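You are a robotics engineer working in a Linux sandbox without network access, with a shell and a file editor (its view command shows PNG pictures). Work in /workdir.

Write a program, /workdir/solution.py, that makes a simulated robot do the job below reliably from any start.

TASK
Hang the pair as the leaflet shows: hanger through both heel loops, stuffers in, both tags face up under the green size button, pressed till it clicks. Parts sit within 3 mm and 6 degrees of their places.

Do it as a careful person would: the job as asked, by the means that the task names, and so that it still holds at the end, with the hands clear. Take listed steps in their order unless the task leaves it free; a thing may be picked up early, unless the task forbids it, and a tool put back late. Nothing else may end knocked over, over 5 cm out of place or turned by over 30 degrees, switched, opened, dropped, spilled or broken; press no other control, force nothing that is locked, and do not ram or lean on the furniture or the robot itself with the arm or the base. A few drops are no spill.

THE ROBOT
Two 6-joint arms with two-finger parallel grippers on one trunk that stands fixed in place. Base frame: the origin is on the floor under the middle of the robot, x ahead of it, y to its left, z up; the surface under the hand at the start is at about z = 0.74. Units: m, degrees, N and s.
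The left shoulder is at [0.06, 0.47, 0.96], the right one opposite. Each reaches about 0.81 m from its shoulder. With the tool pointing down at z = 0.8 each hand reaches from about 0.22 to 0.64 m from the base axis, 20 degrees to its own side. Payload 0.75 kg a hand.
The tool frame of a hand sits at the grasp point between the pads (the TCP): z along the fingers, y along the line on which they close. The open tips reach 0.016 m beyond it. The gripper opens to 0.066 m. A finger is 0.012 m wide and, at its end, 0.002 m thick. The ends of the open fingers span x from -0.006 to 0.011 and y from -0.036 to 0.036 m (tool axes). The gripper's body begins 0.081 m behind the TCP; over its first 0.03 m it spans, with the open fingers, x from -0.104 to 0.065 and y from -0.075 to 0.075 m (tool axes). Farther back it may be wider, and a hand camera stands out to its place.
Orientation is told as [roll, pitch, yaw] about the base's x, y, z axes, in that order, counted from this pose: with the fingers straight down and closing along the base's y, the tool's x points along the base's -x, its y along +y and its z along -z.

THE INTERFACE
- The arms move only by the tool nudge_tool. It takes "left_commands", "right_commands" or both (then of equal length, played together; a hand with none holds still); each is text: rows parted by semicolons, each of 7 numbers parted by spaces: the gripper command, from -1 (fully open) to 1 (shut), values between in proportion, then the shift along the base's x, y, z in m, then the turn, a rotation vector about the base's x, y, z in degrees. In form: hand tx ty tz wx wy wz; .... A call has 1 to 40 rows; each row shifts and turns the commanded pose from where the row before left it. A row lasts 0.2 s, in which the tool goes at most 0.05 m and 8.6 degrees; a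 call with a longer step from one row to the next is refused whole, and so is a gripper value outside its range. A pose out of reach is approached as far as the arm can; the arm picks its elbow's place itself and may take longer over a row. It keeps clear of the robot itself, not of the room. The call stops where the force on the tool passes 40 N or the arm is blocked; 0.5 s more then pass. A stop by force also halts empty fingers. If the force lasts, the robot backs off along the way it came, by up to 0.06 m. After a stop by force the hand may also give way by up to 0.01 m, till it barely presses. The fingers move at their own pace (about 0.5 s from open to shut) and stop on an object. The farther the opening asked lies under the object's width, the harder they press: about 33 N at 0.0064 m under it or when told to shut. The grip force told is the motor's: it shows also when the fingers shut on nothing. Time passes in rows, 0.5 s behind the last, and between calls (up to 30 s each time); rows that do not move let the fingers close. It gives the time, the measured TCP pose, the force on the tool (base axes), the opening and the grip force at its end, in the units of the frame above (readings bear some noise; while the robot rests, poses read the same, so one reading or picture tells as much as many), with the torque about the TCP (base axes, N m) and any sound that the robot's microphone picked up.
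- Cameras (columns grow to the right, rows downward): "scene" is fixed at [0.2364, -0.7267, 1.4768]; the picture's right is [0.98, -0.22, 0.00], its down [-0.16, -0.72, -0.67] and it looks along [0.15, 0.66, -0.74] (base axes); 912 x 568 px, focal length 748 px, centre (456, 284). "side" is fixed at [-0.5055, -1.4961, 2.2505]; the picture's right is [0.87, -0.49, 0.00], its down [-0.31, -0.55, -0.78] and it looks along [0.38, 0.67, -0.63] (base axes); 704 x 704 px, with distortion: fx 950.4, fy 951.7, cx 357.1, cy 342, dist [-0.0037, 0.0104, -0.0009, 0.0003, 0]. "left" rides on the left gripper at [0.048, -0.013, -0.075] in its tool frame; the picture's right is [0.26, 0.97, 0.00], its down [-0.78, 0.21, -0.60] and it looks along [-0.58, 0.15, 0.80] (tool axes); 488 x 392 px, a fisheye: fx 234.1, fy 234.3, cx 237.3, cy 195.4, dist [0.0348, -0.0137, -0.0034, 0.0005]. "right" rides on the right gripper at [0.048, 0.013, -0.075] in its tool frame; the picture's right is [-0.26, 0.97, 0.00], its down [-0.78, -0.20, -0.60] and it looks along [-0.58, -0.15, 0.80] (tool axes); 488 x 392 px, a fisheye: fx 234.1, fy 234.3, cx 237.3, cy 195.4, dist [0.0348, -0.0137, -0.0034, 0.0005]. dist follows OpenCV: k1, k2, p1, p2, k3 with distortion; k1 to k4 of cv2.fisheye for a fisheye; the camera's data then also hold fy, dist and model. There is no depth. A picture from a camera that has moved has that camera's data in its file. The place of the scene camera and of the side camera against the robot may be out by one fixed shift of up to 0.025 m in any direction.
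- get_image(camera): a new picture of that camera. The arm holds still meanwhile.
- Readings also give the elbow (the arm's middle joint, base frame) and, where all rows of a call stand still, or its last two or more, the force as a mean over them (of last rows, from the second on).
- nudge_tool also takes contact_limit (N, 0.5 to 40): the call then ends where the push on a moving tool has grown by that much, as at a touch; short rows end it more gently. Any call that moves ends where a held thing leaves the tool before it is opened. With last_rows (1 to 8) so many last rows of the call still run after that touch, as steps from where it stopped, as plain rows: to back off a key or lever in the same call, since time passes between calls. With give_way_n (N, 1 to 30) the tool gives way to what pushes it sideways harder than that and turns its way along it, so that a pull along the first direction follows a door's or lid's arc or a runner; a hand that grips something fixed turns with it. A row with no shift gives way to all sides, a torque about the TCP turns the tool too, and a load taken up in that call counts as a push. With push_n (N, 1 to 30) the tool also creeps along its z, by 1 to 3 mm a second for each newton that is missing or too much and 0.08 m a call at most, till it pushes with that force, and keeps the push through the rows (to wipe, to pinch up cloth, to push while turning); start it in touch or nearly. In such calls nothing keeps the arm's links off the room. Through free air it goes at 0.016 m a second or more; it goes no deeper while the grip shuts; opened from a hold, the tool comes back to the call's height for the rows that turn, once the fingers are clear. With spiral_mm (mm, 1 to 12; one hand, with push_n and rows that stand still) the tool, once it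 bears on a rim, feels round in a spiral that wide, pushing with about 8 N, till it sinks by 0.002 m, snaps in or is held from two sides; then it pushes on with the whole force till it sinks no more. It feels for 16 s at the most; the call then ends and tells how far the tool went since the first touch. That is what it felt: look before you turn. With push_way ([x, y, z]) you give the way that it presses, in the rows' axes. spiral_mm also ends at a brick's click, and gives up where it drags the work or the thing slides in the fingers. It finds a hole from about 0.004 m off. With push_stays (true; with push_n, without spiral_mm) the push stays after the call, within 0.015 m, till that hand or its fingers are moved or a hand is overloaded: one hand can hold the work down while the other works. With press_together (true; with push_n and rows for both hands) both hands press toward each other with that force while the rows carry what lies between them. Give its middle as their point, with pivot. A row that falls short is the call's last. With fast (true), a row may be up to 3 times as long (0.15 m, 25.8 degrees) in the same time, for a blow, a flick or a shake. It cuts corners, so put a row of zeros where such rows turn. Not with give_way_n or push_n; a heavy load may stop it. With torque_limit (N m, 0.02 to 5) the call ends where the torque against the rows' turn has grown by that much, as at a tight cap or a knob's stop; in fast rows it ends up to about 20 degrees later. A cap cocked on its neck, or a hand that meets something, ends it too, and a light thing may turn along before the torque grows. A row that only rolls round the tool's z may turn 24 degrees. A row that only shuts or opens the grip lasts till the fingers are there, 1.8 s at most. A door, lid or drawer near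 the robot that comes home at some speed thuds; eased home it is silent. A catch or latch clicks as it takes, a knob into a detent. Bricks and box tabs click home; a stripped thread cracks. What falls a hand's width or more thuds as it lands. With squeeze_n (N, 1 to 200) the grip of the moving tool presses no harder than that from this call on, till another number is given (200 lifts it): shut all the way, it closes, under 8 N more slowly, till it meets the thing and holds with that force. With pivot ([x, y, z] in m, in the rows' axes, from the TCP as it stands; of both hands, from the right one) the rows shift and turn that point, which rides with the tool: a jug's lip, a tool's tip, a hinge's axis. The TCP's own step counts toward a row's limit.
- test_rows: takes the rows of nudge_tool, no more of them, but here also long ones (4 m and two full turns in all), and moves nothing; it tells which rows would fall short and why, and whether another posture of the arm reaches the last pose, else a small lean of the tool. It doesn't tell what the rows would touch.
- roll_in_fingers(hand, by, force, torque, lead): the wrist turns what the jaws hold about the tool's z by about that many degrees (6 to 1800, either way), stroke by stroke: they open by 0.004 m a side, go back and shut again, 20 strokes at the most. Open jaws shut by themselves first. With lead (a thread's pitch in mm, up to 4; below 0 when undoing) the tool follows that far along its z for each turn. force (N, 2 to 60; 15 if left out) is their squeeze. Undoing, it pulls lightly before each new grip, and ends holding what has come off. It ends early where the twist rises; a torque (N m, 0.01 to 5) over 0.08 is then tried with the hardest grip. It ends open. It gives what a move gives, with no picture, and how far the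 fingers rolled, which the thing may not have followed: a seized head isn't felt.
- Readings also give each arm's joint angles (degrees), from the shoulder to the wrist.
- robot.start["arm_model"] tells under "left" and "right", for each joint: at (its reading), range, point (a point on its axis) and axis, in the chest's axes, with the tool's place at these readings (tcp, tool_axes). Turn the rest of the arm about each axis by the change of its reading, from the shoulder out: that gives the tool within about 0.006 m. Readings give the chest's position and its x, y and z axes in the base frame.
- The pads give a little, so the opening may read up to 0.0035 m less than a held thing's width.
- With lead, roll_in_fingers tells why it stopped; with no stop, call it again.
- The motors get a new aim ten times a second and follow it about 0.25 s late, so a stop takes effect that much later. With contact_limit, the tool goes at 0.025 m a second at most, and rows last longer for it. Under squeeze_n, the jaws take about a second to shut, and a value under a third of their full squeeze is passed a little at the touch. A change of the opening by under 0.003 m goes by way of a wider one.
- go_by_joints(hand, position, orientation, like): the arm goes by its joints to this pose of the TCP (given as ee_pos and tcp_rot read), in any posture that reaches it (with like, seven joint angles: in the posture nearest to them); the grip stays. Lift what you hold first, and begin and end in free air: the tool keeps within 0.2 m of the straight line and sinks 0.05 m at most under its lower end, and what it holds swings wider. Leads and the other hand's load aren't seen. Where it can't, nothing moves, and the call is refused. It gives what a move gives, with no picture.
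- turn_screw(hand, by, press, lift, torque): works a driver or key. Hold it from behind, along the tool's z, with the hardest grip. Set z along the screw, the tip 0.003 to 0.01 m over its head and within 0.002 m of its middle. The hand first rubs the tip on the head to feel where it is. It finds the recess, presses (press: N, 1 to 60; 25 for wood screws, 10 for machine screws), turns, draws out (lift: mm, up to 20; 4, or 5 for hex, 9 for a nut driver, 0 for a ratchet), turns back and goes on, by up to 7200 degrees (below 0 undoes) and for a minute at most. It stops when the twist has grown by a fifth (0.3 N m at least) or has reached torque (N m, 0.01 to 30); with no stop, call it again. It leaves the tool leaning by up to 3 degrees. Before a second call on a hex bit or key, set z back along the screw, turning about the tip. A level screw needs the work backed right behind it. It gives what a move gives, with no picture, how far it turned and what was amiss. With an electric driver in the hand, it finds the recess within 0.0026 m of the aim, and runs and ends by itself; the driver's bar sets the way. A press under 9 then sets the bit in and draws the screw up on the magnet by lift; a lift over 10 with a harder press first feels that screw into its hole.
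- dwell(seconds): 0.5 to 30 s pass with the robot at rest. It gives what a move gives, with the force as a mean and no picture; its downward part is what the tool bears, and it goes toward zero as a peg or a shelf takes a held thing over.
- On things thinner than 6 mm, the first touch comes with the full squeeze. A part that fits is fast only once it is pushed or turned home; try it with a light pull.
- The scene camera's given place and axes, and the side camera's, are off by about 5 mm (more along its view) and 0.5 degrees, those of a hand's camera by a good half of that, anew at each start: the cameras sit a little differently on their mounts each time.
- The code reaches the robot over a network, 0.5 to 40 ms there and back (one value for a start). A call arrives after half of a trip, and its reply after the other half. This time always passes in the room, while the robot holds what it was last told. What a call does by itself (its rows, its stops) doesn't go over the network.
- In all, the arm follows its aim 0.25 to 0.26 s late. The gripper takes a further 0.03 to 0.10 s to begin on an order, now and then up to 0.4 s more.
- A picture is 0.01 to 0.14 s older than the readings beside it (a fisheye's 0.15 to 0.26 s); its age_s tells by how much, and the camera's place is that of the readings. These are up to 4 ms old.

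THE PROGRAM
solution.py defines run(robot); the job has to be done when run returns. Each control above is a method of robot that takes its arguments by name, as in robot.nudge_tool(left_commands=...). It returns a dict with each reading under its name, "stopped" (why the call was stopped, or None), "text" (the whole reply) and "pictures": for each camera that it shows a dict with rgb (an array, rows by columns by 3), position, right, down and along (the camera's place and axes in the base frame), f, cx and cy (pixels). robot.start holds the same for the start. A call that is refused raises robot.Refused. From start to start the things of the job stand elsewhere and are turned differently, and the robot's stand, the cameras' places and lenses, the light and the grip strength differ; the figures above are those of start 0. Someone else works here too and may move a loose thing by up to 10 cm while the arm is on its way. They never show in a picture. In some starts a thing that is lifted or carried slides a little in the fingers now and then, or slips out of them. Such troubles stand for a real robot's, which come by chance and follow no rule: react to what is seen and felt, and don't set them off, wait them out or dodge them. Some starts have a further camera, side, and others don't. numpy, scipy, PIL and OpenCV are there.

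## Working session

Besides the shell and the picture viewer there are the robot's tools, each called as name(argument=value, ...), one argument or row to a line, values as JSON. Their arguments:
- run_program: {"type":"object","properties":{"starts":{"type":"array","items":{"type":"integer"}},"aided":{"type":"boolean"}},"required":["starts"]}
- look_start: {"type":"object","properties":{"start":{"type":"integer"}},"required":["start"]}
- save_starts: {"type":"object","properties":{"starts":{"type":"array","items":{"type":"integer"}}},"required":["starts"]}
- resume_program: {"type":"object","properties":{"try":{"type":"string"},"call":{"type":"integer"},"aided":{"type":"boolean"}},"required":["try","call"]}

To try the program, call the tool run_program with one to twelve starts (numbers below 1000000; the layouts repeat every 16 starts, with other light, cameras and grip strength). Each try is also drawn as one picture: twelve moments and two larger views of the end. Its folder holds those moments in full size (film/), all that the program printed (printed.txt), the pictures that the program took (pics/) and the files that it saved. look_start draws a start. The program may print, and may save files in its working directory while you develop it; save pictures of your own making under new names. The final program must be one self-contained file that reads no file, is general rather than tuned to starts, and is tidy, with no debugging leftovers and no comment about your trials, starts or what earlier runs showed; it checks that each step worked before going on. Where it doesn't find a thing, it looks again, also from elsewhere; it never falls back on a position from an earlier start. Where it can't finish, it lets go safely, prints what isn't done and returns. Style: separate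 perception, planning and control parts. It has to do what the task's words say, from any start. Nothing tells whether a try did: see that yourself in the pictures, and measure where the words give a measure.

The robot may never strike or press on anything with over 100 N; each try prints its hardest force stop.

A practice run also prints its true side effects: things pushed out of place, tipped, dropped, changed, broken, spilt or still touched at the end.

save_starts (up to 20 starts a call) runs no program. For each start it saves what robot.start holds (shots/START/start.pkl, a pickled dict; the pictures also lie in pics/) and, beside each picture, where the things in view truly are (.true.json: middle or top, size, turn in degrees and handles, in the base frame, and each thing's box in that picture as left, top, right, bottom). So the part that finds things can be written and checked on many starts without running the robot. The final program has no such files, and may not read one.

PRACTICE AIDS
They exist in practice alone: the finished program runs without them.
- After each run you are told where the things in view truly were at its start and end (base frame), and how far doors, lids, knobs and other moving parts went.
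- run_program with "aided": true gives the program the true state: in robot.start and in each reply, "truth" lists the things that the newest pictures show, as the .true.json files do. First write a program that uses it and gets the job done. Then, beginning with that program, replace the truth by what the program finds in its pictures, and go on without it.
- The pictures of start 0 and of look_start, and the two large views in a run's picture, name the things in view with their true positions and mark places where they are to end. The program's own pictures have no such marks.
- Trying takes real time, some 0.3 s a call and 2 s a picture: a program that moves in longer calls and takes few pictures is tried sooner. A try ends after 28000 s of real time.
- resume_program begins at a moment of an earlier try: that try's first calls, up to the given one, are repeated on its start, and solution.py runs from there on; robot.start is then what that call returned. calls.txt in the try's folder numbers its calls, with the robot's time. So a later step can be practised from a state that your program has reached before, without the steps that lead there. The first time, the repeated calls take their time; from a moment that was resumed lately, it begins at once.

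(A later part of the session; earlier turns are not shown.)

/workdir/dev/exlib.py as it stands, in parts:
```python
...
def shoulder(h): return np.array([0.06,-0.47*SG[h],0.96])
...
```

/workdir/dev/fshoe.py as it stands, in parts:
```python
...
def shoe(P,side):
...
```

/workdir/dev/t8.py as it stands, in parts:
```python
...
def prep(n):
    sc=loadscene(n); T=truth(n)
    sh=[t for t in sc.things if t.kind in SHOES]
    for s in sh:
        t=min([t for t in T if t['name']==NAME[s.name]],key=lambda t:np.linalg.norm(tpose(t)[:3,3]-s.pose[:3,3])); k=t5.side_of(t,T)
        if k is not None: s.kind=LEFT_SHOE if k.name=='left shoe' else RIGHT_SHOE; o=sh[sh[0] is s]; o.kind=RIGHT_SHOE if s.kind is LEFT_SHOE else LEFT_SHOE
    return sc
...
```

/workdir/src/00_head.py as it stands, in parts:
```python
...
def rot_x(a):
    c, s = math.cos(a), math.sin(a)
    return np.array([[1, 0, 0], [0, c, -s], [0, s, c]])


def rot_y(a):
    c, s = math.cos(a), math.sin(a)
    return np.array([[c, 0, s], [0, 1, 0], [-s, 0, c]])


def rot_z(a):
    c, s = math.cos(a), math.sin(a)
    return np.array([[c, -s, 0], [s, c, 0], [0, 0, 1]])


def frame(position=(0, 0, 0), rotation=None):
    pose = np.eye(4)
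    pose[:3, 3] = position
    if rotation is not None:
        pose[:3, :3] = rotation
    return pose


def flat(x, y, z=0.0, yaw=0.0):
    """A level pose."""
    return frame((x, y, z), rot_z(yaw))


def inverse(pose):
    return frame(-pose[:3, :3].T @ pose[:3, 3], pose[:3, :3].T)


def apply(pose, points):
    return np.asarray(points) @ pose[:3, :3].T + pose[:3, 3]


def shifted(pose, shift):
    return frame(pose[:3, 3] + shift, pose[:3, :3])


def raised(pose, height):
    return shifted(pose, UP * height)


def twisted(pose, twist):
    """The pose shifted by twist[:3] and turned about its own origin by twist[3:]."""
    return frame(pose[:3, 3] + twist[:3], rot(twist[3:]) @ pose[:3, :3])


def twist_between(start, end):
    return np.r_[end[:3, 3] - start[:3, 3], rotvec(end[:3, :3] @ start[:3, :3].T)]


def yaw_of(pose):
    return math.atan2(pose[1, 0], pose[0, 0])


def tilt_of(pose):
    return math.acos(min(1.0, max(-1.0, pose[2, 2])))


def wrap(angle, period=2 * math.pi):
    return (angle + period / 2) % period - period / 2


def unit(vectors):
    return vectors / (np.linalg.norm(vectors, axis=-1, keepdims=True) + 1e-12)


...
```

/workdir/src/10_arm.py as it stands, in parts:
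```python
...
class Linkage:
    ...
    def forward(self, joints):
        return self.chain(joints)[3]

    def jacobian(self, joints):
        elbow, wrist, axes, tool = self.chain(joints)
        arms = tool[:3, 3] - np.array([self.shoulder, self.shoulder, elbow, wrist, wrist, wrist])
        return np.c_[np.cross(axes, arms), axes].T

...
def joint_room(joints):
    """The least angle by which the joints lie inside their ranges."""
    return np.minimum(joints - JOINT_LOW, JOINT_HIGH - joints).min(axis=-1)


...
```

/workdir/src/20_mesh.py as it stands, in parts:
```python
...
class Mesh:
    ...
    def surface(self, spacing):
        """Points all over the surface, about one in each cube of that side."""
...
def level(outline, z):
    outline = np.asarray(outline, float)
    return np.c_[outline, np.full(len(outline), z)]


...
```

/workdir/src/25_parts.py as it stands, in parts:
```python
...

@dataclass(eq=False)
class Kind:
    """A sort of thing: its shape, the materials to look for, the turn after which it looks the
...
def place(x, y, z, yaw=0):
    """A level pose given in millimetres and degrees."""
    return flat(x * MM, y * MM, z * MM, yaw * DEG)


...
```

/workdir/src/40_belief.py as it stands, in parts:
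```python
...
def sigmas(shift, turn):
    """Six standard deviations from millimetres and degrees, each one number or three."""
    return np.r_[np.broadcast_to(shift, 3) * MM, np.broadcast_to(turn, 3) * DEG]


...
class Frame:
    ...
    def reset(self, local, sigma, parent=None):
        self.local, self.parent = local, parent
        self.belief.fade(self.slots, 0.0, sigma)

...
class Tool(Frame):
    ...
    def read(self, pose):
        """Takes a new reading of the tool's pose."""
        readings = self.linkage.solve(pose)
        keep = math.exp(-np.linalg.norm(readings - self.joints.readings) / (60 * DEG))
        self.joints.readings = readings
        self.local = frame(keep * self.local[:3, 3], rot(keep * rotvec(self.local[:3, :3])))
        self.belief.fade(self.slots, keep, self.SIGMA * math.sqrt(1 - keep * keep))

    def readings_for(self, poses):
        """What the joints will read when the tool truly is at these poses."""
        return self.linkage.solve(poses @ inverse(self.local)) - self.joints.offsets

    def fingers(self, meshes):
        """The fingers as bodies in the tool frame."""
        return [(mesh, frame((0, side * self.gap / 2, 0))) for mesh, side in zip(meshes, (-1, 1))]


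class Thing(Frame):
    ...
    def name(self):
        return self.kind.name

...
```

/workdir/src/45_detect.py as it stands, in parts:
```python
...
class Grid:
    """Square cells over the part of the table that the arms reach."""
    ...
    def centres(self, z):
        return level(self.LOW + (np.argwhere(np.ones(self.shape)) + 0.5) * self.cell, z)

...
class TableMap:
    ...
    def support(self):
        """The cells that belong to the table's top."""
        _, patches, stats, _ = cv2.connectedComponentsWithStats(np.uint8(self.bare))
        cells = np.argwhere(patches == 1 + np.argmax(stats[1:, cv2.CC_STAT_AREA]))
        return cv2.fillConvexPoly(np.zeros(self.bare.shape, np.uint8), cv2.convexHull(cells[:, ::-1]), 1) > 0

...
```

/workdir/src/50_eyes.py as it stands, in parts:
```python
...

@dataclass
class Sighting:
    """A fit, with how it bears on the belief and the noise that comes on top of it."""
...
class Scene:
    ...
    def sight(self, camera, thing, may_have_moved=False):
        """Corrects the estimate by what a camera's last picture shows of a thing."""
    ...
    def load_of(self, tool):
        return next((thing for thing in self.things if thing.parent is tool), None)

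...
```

```bash
cd /workdir; cat > src/60_plan.py <<'EOF'
# ======================================================================================
# Planning: room for the hand
# ======================================================================================

FINE_GRID = Grid(2 * MM)
FINGER_POINTS = FINGERS[1].surface(3.5 * MM)
HAND_POINTS = HAND.surface(13 * MM)


def finger_points(gap):
    """Points all over both fingers, in the tool frame."""
    one = FINGER_POINTS + (0, gap / 2, 0)
    return np.vstack([one, one * (1, -1, 1)])


def apply_each(poses, points):
    return points @ poses[..., :3, :3].swapaxes(-1, -2) + poses[..., None, :3, 3]


class Obstacles:
    """A height map of bodies, given as (kind, pose), and of a scene's unknown things and the
    deck; grown by a few margins."""

    MARGINS = np.array([0, 2, 4, 8, 14, 22]) * MM

    def __init__(self, bodies, scene=None):
        heights = np.zeros(FINE_GRID.shape, np.float32)
        if scene:
            others = scene.table.heights()
            others[SEARCH_GRID.centres(0)[:, 0].reshape(others.shape) < DECK_EDGE] = DECK_TOP
            heights = cv2.resize(np.float32(np.where(others > TABLE_Z, others, 0)), FINE_GRID.shape[::-1],
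                                 interpolation=cv2.INTER_NEAREST)
        for kind, pose in bodies:
            points = apply(pose, kind.skin)
            np.maximum.at(heights, FINE_GRID.index(points), np.float32(points[:, 2]))
        self.layers = []
        for margin in self.MARGINS:
            disc = cv2.getStructuringElement(cv2.MORPH_ELLIPSE, (2 * round(margin / FINE_GRID.cell) + 1,) * 2)
            self.layers.append(cv2.dilate(heights, disc) + margin)

    def room(self, points):
        """The widest margin that each set of points keeps from the obstacles; negative if none."""
        cells = FINE_GRID.index(points)
        room = np.full(points.shape[:-2], -MM)
        for margin, layer in zip(self.MARGINS, self.layers):
            room = np.where(np.all(points[..., 2] > layer[cells], axis=-1), margin, room)
        return room

    def hand_cost(self, poses, gap):
        """What the tightness of a hand at these poses costs; infinite where it would touch."""
        body, fingers = apply_each(poses, HAND_POINTS), apply_each(poses, finger_points(gap))
        tips = finger_points(gap)[:, 2] > 0
        rooms = [np.minimum(self.room(body), body[..., 2].min(axis=-1) - TABLE_Z),
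                 self.room(fingers[..., ~tips, :]), self.room(fingers[..., tips, :])]
        costs = [(np.inf, 14, 5, 1.5, 0.2, 0), (np.inf, 4, 1.5, 0.3, 0, 0), (3, 1, 0.4, 0.1, 0, 0)]
        total = np.where(fingers[..., 2].min(axis=-1) > TABLE_Z - 1.5 * MM, 0.0, np.inf)
        for room, cost in zip(rooms, costs):
            total = total + np.r_[np.inf, cost][np.searchsorted(self.MARGINS, room + 1e-9)]
        return total


def standing_bodies(scene, without=()):
    return [(thing.kind, thing.pose) for thing in scene.things
            if thing.found and not thing.held and thing not in without]


# ======================================================================================
# Planning: paths, as joint readings for each row of a call
# ======================================================================================

def eased(twist, step):
    """Shares of a move, slow at both ends, in rows of about that length at most."""
    length = max(np.linalg.norm(twist[:3]) / step, np.linalg.norm(twist[3:]) / min(7 * DEG, 10 * step))
    even = np.linspace(0, 1, max(2, math.ceil(1.3 * length + 1)))[1:]
    return even - 0.5 * np.sin(2 * math.pi * even) / (2 * math.pi)


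def straight_path(tool, start, end, step):
    twist = twist_between(start, end)
    return tool.readings_for(np.array([twisted(start, share * twist) for share in eased(twist, step)]))


def swing_path(tool, first, last, step):
    """All joints turn evenly."""
    speed = tool.linkage.jacobian((first + last) / 2) * (last - first)
    twist = np.r_[np.linalg.norm(speed[:3], axis=1), np.abs(speed[3:]).sum(axis=1) * 0.8]
    return first + eased(twist, step)[:, None] * (last - first)


def free_path(scene, tool, end, step=0.03):
    """Up, across and down to a pose, as low as keeps the hand and its load clear; None if no
    height does."""
    obstacles, load = Obstacles(standing_bodies(scene), scene), scene.load_of(tool)
    points = np.vstack([HAND_POINTS, finger_points(tool.gap)] + ([apply(load.local, load.kind.hull)] if load else []))
    ends = tool.pose, end
    for height in min(pose[2, 3] for pose in ends) + np.arange(0, 0.36, 0.02):
        first, last = (np.clip(tool.readings_for(raised(pose, max(0, height - pose[2, 3]))),
                               JOINT_LOW - 6 * DEG, JOINT_HIGH + 3 * DEG) for pose in ends)
        across = swing_path(tool, first, last, step)
        poses = np.array([tool.pose_at(row) for row in [first, *swing_path(tool, first, last, 0.015)]])
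        cloud = apply_each(poses, points)
        if obstacles.room(cloud).min() >= Obstacles.MARGINS[-1] and cloud[..., 2].min() > TABLE_Z + 0.015:
            legs = [(ends[0], poses[0]), (poses[-1], end)]
            up, down = (straight_path(tool, a, b, 0.7 * step)[:None if np.abs(a - b).max() > MM else 0] for a, b in legs)
            return np.vstack([up, across, down])
    return None


def parking_pose(tool):
    """Folded over the deck, out of the other arm's way and of the cameras' sight."""
    return tool.pose_at(np.array([-80 * tool.linkage.side, -25, 122, 0, 83, 0]) * DEG)


def lookout_pose(tool, spot, height=0.2):
    """A pose from which the hand's camera sees a spot of the table, or None."""
    away = spot[:2] - tool.linkage.shoulder[:2]
    heading = math.atan2(away[1], away[0])
    for pitch, back in itertools.product((0, -15, -30), (0.05, 0.1, 0.15, 0.2, 0.25)):
        pose = frame((*(spot[:2] - back * unit(away)), TABLE_Z + height),
                     rot_z(heading) @ rot_y(pitch * DEG) @ TOOL_DOWN)
        if joint_room(tool.readings_for(pose)) > 5 * DEG and back >= -0.004 * pitch:
            return pose
    return None


# ======================================================================================
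# Planning: grasps
# ======================================================================================

@dataclass
class Grasp:
    """The tool's pose in a part's frame, the part's width there and how wide to open for it."""
    pose: np.ndarray
    width: float
    opening: float
    cost: float


def pinch(x, z, heading, pitch, roll, width, spare, cost=0.0):
    """A grasp with the middle of the fingertips at (x, 0, z) in the part's frame; in millimetres
    and degrees.  A negative pitch leans the hand toward its camera."""
    turn = rot_z(heading * DEG) @ rot_x(roll * DEG) @ rot_y(pitch * DEG) @ TOOL_DOWN
    pose = frame(np.array([x, 0, z]) * MM - turn @ FINGERTIP, turn)
    return Grasp(pose, width * MM, min(FULL_GAP, (width + 2 * spare) * MM),
                 cost + (pitch / 25) ** 2 + (roll / 6) ** 2)


def shows_point(grasp, point):
    """Whether a point of the part (millimetres) lies within the hand camera's picture."""
    seen = apply(inverse(grasp.pose), np.array(point) * MM) - (0.048, 0, -0.075)
    return -100 * DEG < math.atan2(seen[0], seen[2]) < 2 * DEG


def grasps_of(kind):
    pitches, headings = range(-45, 41, 5), range(0, 360, 15)

    def sine(degrees):
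        return abs(math.sin(degrees * DEG))

    if kind is HANGER:
        return [pinch(-28.1, 7 + 4 * sine(pitch), heading, pitch, 0, 6.8, 7, 0.5 * sine(heading) ** 2)
                for heading in headings for pitch in pitches]
    if kind is BUTTON:
        return [pinch(0, 6 + 3 * sine(pitch), heading, pitch, 0, 18.6, 7) for heading in headings for pitch in pitches]
    if kind is STUFFER:
        return [pinch(0, 52, heading, pitch, roll, 39.6 if heading % 180 else 30.8, 5, 0.5 * bool(heading % 180))
                for heading in (0, 90, 180, 270) for pitch in pitches for roll in (-8, 0, 8)]
    if kind in SHOES:
        grasps = [pinch(x, z, heading, pitch, roll, 58, 8, (64 - x) / 20 + (z - 48) / 5)
                  for x, z in ((48, 48), (56, 48), (64, 48), (40, 55), (52, 55))
                  for heading in (0, 180) for pitch in range(-60, 36, 5) for roll in range(-15, 16, 5)]
        for grasp in grasps:
            grasp.cost += 0 if shows_point(grasp, (0, 0, 72)) else 2.5
        return [grasp for grasp in grasps if apply(grasp.pose, [0, 0, -0.015])[0] < 0.071]
    return [pinch(-36, -3 - 20 * sine(roll), heading, pitch, roll, 40, 4, abs(roll) / 4)
            for heading in (0, 180) for pitch in pitches for roll in (-8, -4, 0, 4, 8)]


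GRASPS = {kind: grasps_of(kind) for kind in (HANGER, KRAFT_TAG, BARCODE_TAG, STUFFER, BUTTON) + SHOES}


def reach_cost(tool, poses):
    """What nearness to the joints' limits costs at these tool poses; infinite beyond them."""
    room = joint_room(tool.readings_for(poses))
    return np.where(room > 0, 3 * np.maximum(1 - room / (14 * DEG), 0) ** 2, np.inf)


def standing_cost(tool, kind, poses, obstacles, wanted=True):
    """For each (wanted) grasp of a kind, the cost of holding the part at the worst of these poses."""
    grasps = GRASPS[kind]
    hands = np.array(poses)[:, None] @ np.array([grasp.pose for grasp in grasps])
    lifted = hands.copy()
    lifted[..., 2, 3] += 0.03
    cost = np.where(wanted, np.maximum(reach_cost(tool, hands), reach_cost(tool, lifted)).max(axis=0), np.inf)
    openings = np.array([grasp.opening for grasp in grasps])
    for opening in np.unique(openings):
        chosen = np.isfinite(cost) & (openings == opening)
        if chosen.any():
            cost[chosen] += obstacles.hand_cost(hands[:, chosen], opening).max(axis=0)
    return cost


def picking_cost(tool, kind, pose, obstacles):
    return standing_cost(tool, kind, [pose], obstacles) + [grasp.cost for grasp in GRASPS[kind]]


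# ======================================================================================
# Planning: where the parts go, and how they get there
# ======================================================================================

@dataclass
class Goal:
    """A part's place on a base (None for the room), and the shifts from it, in the base's axes,
    by way of which the part comes in."""
    base: Thing
    local: np.ndarray
    approach: np.ndarray = field(default_factory=lambda: np.array([(0, 0, 20), (0, 0, 4)]) * MM)

    @property
    def pose(self):
        return self.local if self.base is None else self.base.pose @ self.local

    def off(self, shift):
        """The pose moved by a shift in the base's axes."""
        return shifted(self.pose, shift if self.base is None else self.base.pose[:3, :3] @ shift)

    def track(self):
        """The poses that the part passes at its lowest."""
        entry = self.approach[0] * (1, 1, 0)
        return [self.off(share * entry) for share in ((1, 0.5, 0) if entry.any() else (0,))]

    def variants(self, kind):
        """The same place with the part turned in each way that makes no difference."""
        count = min(24, round(2 * math.pi / kind.period))
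        return [Goal(self.base, self.local @ flat(0, 0, 0, 2 * math.pi * k / count), self.approach)
                for k in range(count)]

    def miss(self, thing):
        """How far a thing is from the place: its middle's distance, its turn and its tilt."""
        error, middle = inverse(self.pose) @ thing.pose, thing.kind.mesh.centre
        return (np.linalg.norm(apply(error, middle) - middle), abs(wrap(yaw_of(error), thing.kind.period)),
                tilt_of(error))


@dataclass
class Step:
    """A step of the leaflet: a kind of part, its place on the jig, the step that it rests on."""
    kind: Kind
    on_jig: np.ndarray
    base: "Step"
    approach: list
    thing: Thing = None

    def planned_goal(self, scene):
        return Goal(scene.one(JIG), self.on_jig, np.array(self.approach) * MM)

    def goal(self, scene):
        """The place as it follows from where the base truly lies."""
        if self.base is None:
            return self.planned_goal(scene)
        local = inverse(self.base.on_jig) @ self.on_jig
        return Goal(self.base.thing, local, np.array(self.approach) * MM)


def leaflet_steps():
    def from_above(*heights):
        return [(0, 0, height) for height in heights]

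    hanger = Step(HANGER, place(0, 0, 70), None, from_above(36, 14, 6))
    shoes = [Step(kind, place(18, 43 * side, 0), None,
                  [(0, 36 * side, 30), (0, 29 * side, 1.5), (0, 14 * side, 1.5), (0, 0, 1.5)])
             for kind, side in zip(SHOES, (1, -1))]
    stuffers = [Step(STUFFER, shoe.on_jig @ place(47.5, 0, 18), shoe, from_above(80, 55, 8)) for shoe in shoes]
    return [hanger, *shoes, *stuffers,
            Step(KRAFT_TAG, place(-28.1, 0, 74, -90), hanger, from_above(38, 16, 7)),
            Step(BARCODE_TAG, place(-28.1, 0, 75, 90), hanger, from_above(38, 15, 6)),
            Step(BUTTON, place(-28.1, 0, 76), hanger, from_above(36, 14, 8))]


@dataclass
class Carry:
    """One pick and place."""
    thing: Thing
    tool: Tool
    grasp: Grasp
    goal: Goal
    cost: float
    final: bool = True


class Planner:
    """Chooses the next carry toward a step, minding the steps still to come."""

    EASY, RELAY = 7.0, 4.0

    def __init__(self, scene, steps):
        self.scene, self.steps = scene, steps

    def candidates(self, step):
        """The things that could serve for a step."""
        if step.thing:
            return [step.thing]
        return [thing for thing in self.scene.all(step.kind) if all(other.thing is not thing for other in self.steps)]

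    def loose_things(self):
        return [thing for thing in self.scene.things if thing.found and thing.kind in GRASPS
                and all(step.thing is not thing for step in self.steps)]

    def open_steps(self):
        return [step for step in self.steps if step.thing is None]

    def zones(self, steps):
        return [(step.kind, pose) for step in steps for pose in step.planned_goal(self.scene).track()]

    def obstacles(self, without, extra=()):
        return Obstacles(standing_bodies(self.scene, without) + list(extra), self.scene)

    def obstacles_at(self, step):
        """What will stand about when the time of that step has come."""
        earlier = [other for other in self.steps[:self.steps.index(step)] if other.thing is None]
        return self.obstacles(self.loose_things() + [step.thing],
                              [(other.kind, other.planned_goal(self.scene).pose) for other in earlier])

    def direct(self, thing, start, goal, obstacles, goal_obstacles):
        """The cheapest way for one hand to take a part from a pose to a goal, or None."""
        best, kind = None, thing.kind
        for tool in self.scene.tools.values():
            picking = picking_cost(tool, kind, start, obstacles)
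            for variant in goal.variants(kind):
                wanted = picking < (best.cost if best else np.inf)
                costs = picking + standing_cost(tool, kind, variant.track(), goal_obstacles, wanted)
                index = np.argmin(costs)
                cost = costs[index] + 0.1 * abs(wrap(yaw_of(variant.pose) - yaw_of(start)))
                if cost < (best.cost if best else np.inf):
                    best = Carry(thing, tool, GRASPS[kind][index], variant, cost)
        return best

    def free_places(self, thing, obstacles):
        """Poses where a part can wait: well clear of everything, and a tag on a pedestal."""
        scene, kind = self.scene, thing.kind
        if kind in (KRAFT_TAG, BARCODE_TAG):
            middle = flat(*kind.mesh.centre[:2])
            poses = np.array([scene.one(REST).pose @ ON_REST[tag] @ middle @ place(0, 0, 0, turn) @ inverse(middle)
                              for tag in (KRAFT_TAG, BARCODE_TAG) for turn in range(0, 360, 15)])
            return poses[obstacles.room(apply_each(poses, kind.hull) + 4.3 * MM * UP) >= 4 * MM]
        taken = (obstacles.layers[0][::2, ::2] > 0) | ~scene.table.support()
        room = cv2.distanceTransform(np.uint8(~taken), cv2.DIST_L2, 5) * SEARCH_GRID.cell
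        poses = np.array([flat(x, y, TABLE_Z, yaw) for x in np.arange(0.26, 0.66, 0.035)
                          for y in np.arange(-0.6, 0.6, 0.035) for yaw in np.arange(0, kind.period - 1e-9, 20 * DEG)])
        outline = cv2.convexHull(np.float32(kind.hull[:, :2]))[:, 0]
        points = np.vstack([level(outline, 0), kind.hull[::25]])
        return poses[room[SEARCH_GRID.index(apply_each(poses, points))].min(axis=1) > 0.03]

    def relay(self, thing, step, waits):
        """The first leg of the cheapest way to a step's place by a free place, or None.  A thing
        that waits there keeps out of the way of the steps before its own."""
        kind, start, goal = thing.kind, thing.pose, step.planned_goal(self.scene)
        now, then = self.obstacles([thing]), self.obstacles_at(step)
        meanwhile = self.obstacles([thing], self.zones(self.open_steps())) if waits else now
        places = self.free_places(thing, meanwhile)
        hands = np.array([grasp.pose for grasp in GRASPS[kind]])
        own = np.array([grasp.cost for grasp in GRASPS[kind]])

        def estimate(tool, costs):
            """For each place, the cost of the best grasp that also reaches it."""
            usable = np.argsort(costs)[:np.isfinite(costs).sum()]
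            usable = usable[np.unique(np.geomspace(1, len(usable) + 1e-6, 50).astype(int)) - 1] if len(usable) else usable
            return (reach_cost(tool, places[:, None] @ hands[usable]) + costs[usable]).min(axis=1, initial=np.inf)

        tools = self.scene.tools.values()
        first = np.min([estimate(tool, picking_cost(tool, kind, start, now)) for tool in tools], 0)
        second = np.min([estimate(tool, own + standing_cost(tool, kind, variant.track(), then))
                         for tool in tools for variant in goal.variants(kind)[:2]], 0)
        detour = sum(np.linalg.norm(places[:, :2, 3] - end[:2, 3], axis=1) for end in (start, goal.pose))
        bounds, best = first + second + detour, None
        for index in np.argsort(bounds)[:20]:
            if bounds[index] >= (best.cost - 0.5 if best else np.inf):
                break
            leg = self.direct(thing, start, Goal(None, places[index]), now, now)
            onward = leg and self.direct(thing, leg.goal.pose, goal, meanwhile if waits else then, then)
            if onward and leg.cost + onward.cost + detour[index] < (best.cost if best else np.inf):
                best = Carry(thing, leg.tool, leg.grasp, leg.goal, leg.cost + onward.cost + detour[index], False)
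        return best

    def ease_of_picking(self, thing, obstacles):
        return min(picking_cost(tool, thing.kind, thing.pose, obstacles).min() for tool in self.scene.tools.values())

    def crowding(self, thing):
        """The loose neighbour that makes a thing hard to pick up, if there is one."""
        cost = self.ease_of_picking(thing, self.obstacles([thing]))
        for other in self.loose_things() if cost > self.EASY else ():
            if other is not thing and np.linalg.norm(other.middle - thing.middle) < 0.2:
                if self.ease_of_picking(thing, self.obstacles([thing, other])) < cost - 6:
                    return other
        return None

    def in_the_way(self, thing, step):
        """A loose thing that lies where the step's part must go, or that it would hem in."""
        goal = step.planned_goal(self.scene)
        zone = Obstacles(self.zones([step]))
        for other in self.loose_things():
            if other is thing or np.linalg.norm(other.middle - apply(goal.pose, step.kind.mesh.centre)) > 0.25:
                continue
            if step.kind in SHOES and zone.room(apply(other.pose, other.kind.hull)) < 14 * MM:
                return other
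            hemmed = self.ease_of_picking(other, self.obstacles([other, thing], [(step.kind, goal.pose)]))
            if hemmed > self.EASY and hemmed > self.ease_of_picking(other, self.obstacles([other, thing])) + 6:
                return other
        return None

    def put_aside(self, thing, depth=2):
        """The carry that takes a thing, or first what hems it in, out of the way."""
        neighbour = depth and self.crowding(thing)
        carry = neighbour and self.put_aside(neighbour, depth - 1)
        return carry or self.relay(thing, [step for step in self.open_steps() if step.kind is thing.kind][-1], True)

    def next_carry(self, step):
        """The next carry toward a step; None if there is no way."""
        options = []
        for thing in self.candidates(step):
            obstacles = self.obstacles([thing])
            carry = self.direct(thing, thing.pose, step.goal(self.scene), obstacles, obstacles)
            options.append((carry.cost if carry else np.inf, thing, carry))
        cost, thing, carry = min(options, key=lambda option: option[0])
        blocker = None if step.thing else self.in_the_way(thing, step) or self.crowding(thing)
        aside = blocker and self.put_aside(blocker)
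        if aside or cost < self.EASY or step.thing:
            return aside or carry
        relay = self.relay(thing, step, False)
        return relay if relay and relay.cost + self.RELAY < cost else carry


EOF
python - <<'EOF'
def sub(f,a,b):
    s=open(f).read(); assert s.count(a)>=1,(f,a); open(f,'w').write(s.replace(a,b,1))
sub('/workdir/src/40_belief.py','''    def fingers(self, meshes):''','''    def pose_at(self, readings):
        return self.linkage.forward(readings + self.joints.offsets) @ self.local

    def fingers(self, meshes):''')
sub('/workdir/src/60_plan.py','''@dataclass
class Step:''','''@dataclass(eq=False)
class Step:''')
EOF
cat > dev/t7.py <<'EOF'
from t8 import *
def desc(c):
    kind=c.thing.kind; T=c.grasp.pose; lean=math.degrees(math.acos(-T[2,2])); tip=apply(T,FINGERTIP)/MM
    return '%s%s %s%s %.0f%s r%.0f c%.1f'%('' if c.final else '~',c.thing.name[:3],c.tool.hand[0],' x%.0fz%.0f'%(tip[0],tip[2]) if kind in SHOES else '',lean,'c' if T[2,0]<-1e-3 else 'b',math.degrees(math.asin(T[2,1])),c.cost)
if __name__=='__main__':
  for n in map(int,sys.argv[1:]):
    sc=prep(n); t0=time.process_time(); steps=leaflet_steps(); P=Planner(sc,steps); out='%d'%n
    for b in OTHER_BUTTONS:
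        r=Obstacles(P.zones(steps)).room(apply(sc.one(b).pose,b.hull))
        if r<.02: out+=' !!%s %.0f'%(b.name,r/MM)
    for st in steps:
        for k in range(6):
            c=P.next_carry(st)
            if c is None: out+=' | NONE '+st.kind.name; th=P.candidates(st)[0]; g=st.goal(sc); th.reset(g.local,sigmas(1,1),g.base); st.thing=th; break
            out+=' | '+desc(c); c.thing.reset(c.goal.local,sigmas(1,1),c.goal.base)
            if c.final: st.thing=c.thing; break
    print(out,'%.1fs'%(time.process_time()-t0),flush=True)
EOF
cd dev; (python t7.py 0 1 2 3 4 5 6 7 > /tmp/a.txt 2>&1 & python t7.py 8 9 10 11 12 13 14 15 > /tmp/b.txt 2>&1; wait); cat /tmp/a.txt /tmp/b.txt
```

```text
0 | han l 5c r0 c1.0 | ~rig r x64z48 35c r-5 c4.7 | lef r x64z48 15b r0 c1.1 | ~stu r 0b r0 c1.6 | rig r x64z48 0b r0 c0.4 | stu r 10c r0 c1.5 | stu r 0b r0 c1.3 | kra l 0b r0 c2.4 | bar l 15b r0 c5.4 | gre l 20c r0 c1.6 36.9s
1 | han l 10b r0 c1.1 | lef r x48z48 16c r5 c3.5 | rig r x64z48 0b r0 c0.4 | stu r 10b r0 c1.7 | stu r 0b r0 c1.4 | kra l 0b r0 c2.5 | bar l 20b r0 c5.7 | gre l 10b r0 c0.7 18.9s
2 | han l 45c r0 c5.8 | ~lef r x64z48 15c r0 c29.3 | lef r x52z55 33c r15 c28.5 | rig r x64z48 20b r0 c2.0 | stu r 35c r0 c7.1 | ~stu l 5c r0 c2.5 | stu r 20b r0 c2.1 | kra l 40b r-4 c9.2 | ~bar l 5c r0 c7.7 | bar r 40c r0 c6.5 | gre r 35b r0 c4.2 23.5s
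3 | han r 20b r0 c2.7 | ~rig r x64z48 15c r0 c3.0 | lef r x64z48 5b r0 c0.3 | rig r x64z48 0b r0 c0.3 | stu r 10b r0 c1.6 | ~stu r 15b r0 c3.8 | stu r 10c r0 c1.6 | kra r 0b r0 c2.5 | bar r 0b r0 c3.5 | gre l 30c r0 c2.5 36.1s
4 | han l 40c r0 c6.4 | ~rig r x64z48 10b r0 c1.6 | lef r x64z48 5b r0 c0.2 | rig r x64z48 0b r0 c0.5 | stu r 0b r0 c1.3 | stu r 0b r0 c1.4 | kra l 20c r0 c4.2 | bar r 10c r0 c3.8 | gre r 10c r0 c0.8 29.3s
5 | han l 15c r0 c1.3 | ~rig r x40z55 51c r10 c21.9 | NONE left shoe | ~gre r 5c r0 c1.3 | rig r x48z48 25c r5 c3.9 | ~stu r 25c r0 c4.6 | stu l 25b r0 c3.1 | stu r 25b r0 c3.8 | kra l 5b r0 c2.5 | bar l 20b r0 c6.4 | gre r 15b r0 c0.9 19.7s
6 | han l 15b r0 c2.0 | ~stu l 0b r0 c2.0 | lef r x64z48 5b r0 c0.1 | rig r x64z48 0b r0 c0.3 | stu r 0b r0 c1.3 | stu r 25b r0 c7.4 | kra l 5c r0 c2.7 | bar l 20b r0 c6.2 | gre l 15c r0 c0.8 21.1s
7 | han l 0b r0 c0.8 | ~lef r x64z48 0b r0 c3.9 | lef l x56z48 25c r0 c3.7 | rig l x48z48 25c r0 c4.5 | stu l 10c r0 c1.6 | stu r 20b r0 c2.3 | kra l 0b r0 c2.4 | bar l 0b r0 c3.3 | gre l 5b r0 c0.5 20.6s
8 | han l 5c r0 c0.9 | lef r x64z48 20b r0 c1.5 | ~stu r 0b r0 c1.5 | rig r x64z48 5c r0 c0.4 | stu r 5b r0 c1.3 | stu r 0b r0 c1.4 | kra l 0b r0 c2.5 | bar l 10c r0 c4.1 | gre l 0b r0 c0.4 20.9s
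9 | han l 15b r0 c1.9 | ~rig r x64z48 10b r0 c1.4 | lef r x52z55 27c r10 c8.5 | rig r x64z48 10b r0 c0.8 | stu r 25b r0 c3.2 | ~stu r 15b r0 c3.6 | stu r 5c r0 c1.5 | kra l 5b r0 c2.5 | bar l 25c r0 c6.5 | gre r 5c r0 c0.5 42.8s
10 | han l 15b r0 c2.2 | lef r x40z55 25b r-5 c8.1 | rig r x64z48 10b r0 c0.6 | stu r 25b r0 c3.0 | stu r 5b r0 c1.4 | kra l 10b r0 c2.6 | bar l 25c r0 c6.6 | gre l 15c r0 c0.9 22.0s
11 | han l 20b r0 c2.4 | ~rig r x64z48 16c r5 c3.7 | ~gre r 10b r0 c1.8 | lef r x64z48 15b r0 c0.7 | ~stu r 0b r0 c1.6 | rig r x64z48 0b r0 c0.5 | stu r 0b r0 c1.4 | stu r 0b r0 c3.0 | kra l 10b r0 c2.7 | bar l 30c r0 c9.7 | gre r 0b r0 c0.4 49.8s
12 | ~han l 20b r0 c4.7 | han r 30c r0 c3.0 | ~stu r 15b r0 c2.5 | lef r x64z48 10b r0 c0.5 | rig r x48z48 5c r0 c1.2 | stu r 10b r0 c1.5 | stu r 10b r0 c1.5 | ~kra l 0b r0 c5.4 | kra r 15c r0 c4.6 | bar r 10b r0 c3.3 | gre r 0b r0 c0.4 20.7s
13 | han l 30c r0 c2.6 | lef r x56z48 25c r-5 c6.4 | rig r x64z48 0b r0 c0.3 | stu r 10b r0 c1.7 | ~stu r 20b r0 c3.4 | stu r 15b r0 c1.7 | kra l 20c r0 c3.6 | ~bar l 0b r0 c5.2 | bar r 20c r0 c4.0 | gre l 25b r0 c1.7 13.9s
14 | han r 30c r0 c3.6 | ~stu r 25c r0 c3.9 | ~gre r 5b r0 c3.4 | lef r x64z48 15b r0 c0.5 | rig r x64z48 0b r0 c0.6 | stu r 10b r0 c1.5 | stu r 10c r0 c1.5 | kra r 10b r0 c2.8 | bar r 15c r0 c3.4 | gre r 5c r0 c0.4 23.6s
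15 | han l 20c r0 c2.4 | ~lef r x64z48 5b r0 c15.3 | lef r x40z55 29c r15 c14.7 | rig r x64z48 16b r-5 c1.3 | stu r 35c r0 c6.9 | stu r 15b r0 c1.7 | kra l 15c r0 c3.2 | bar l 30c r0 c10.9 | NONE green button 18.5s
```

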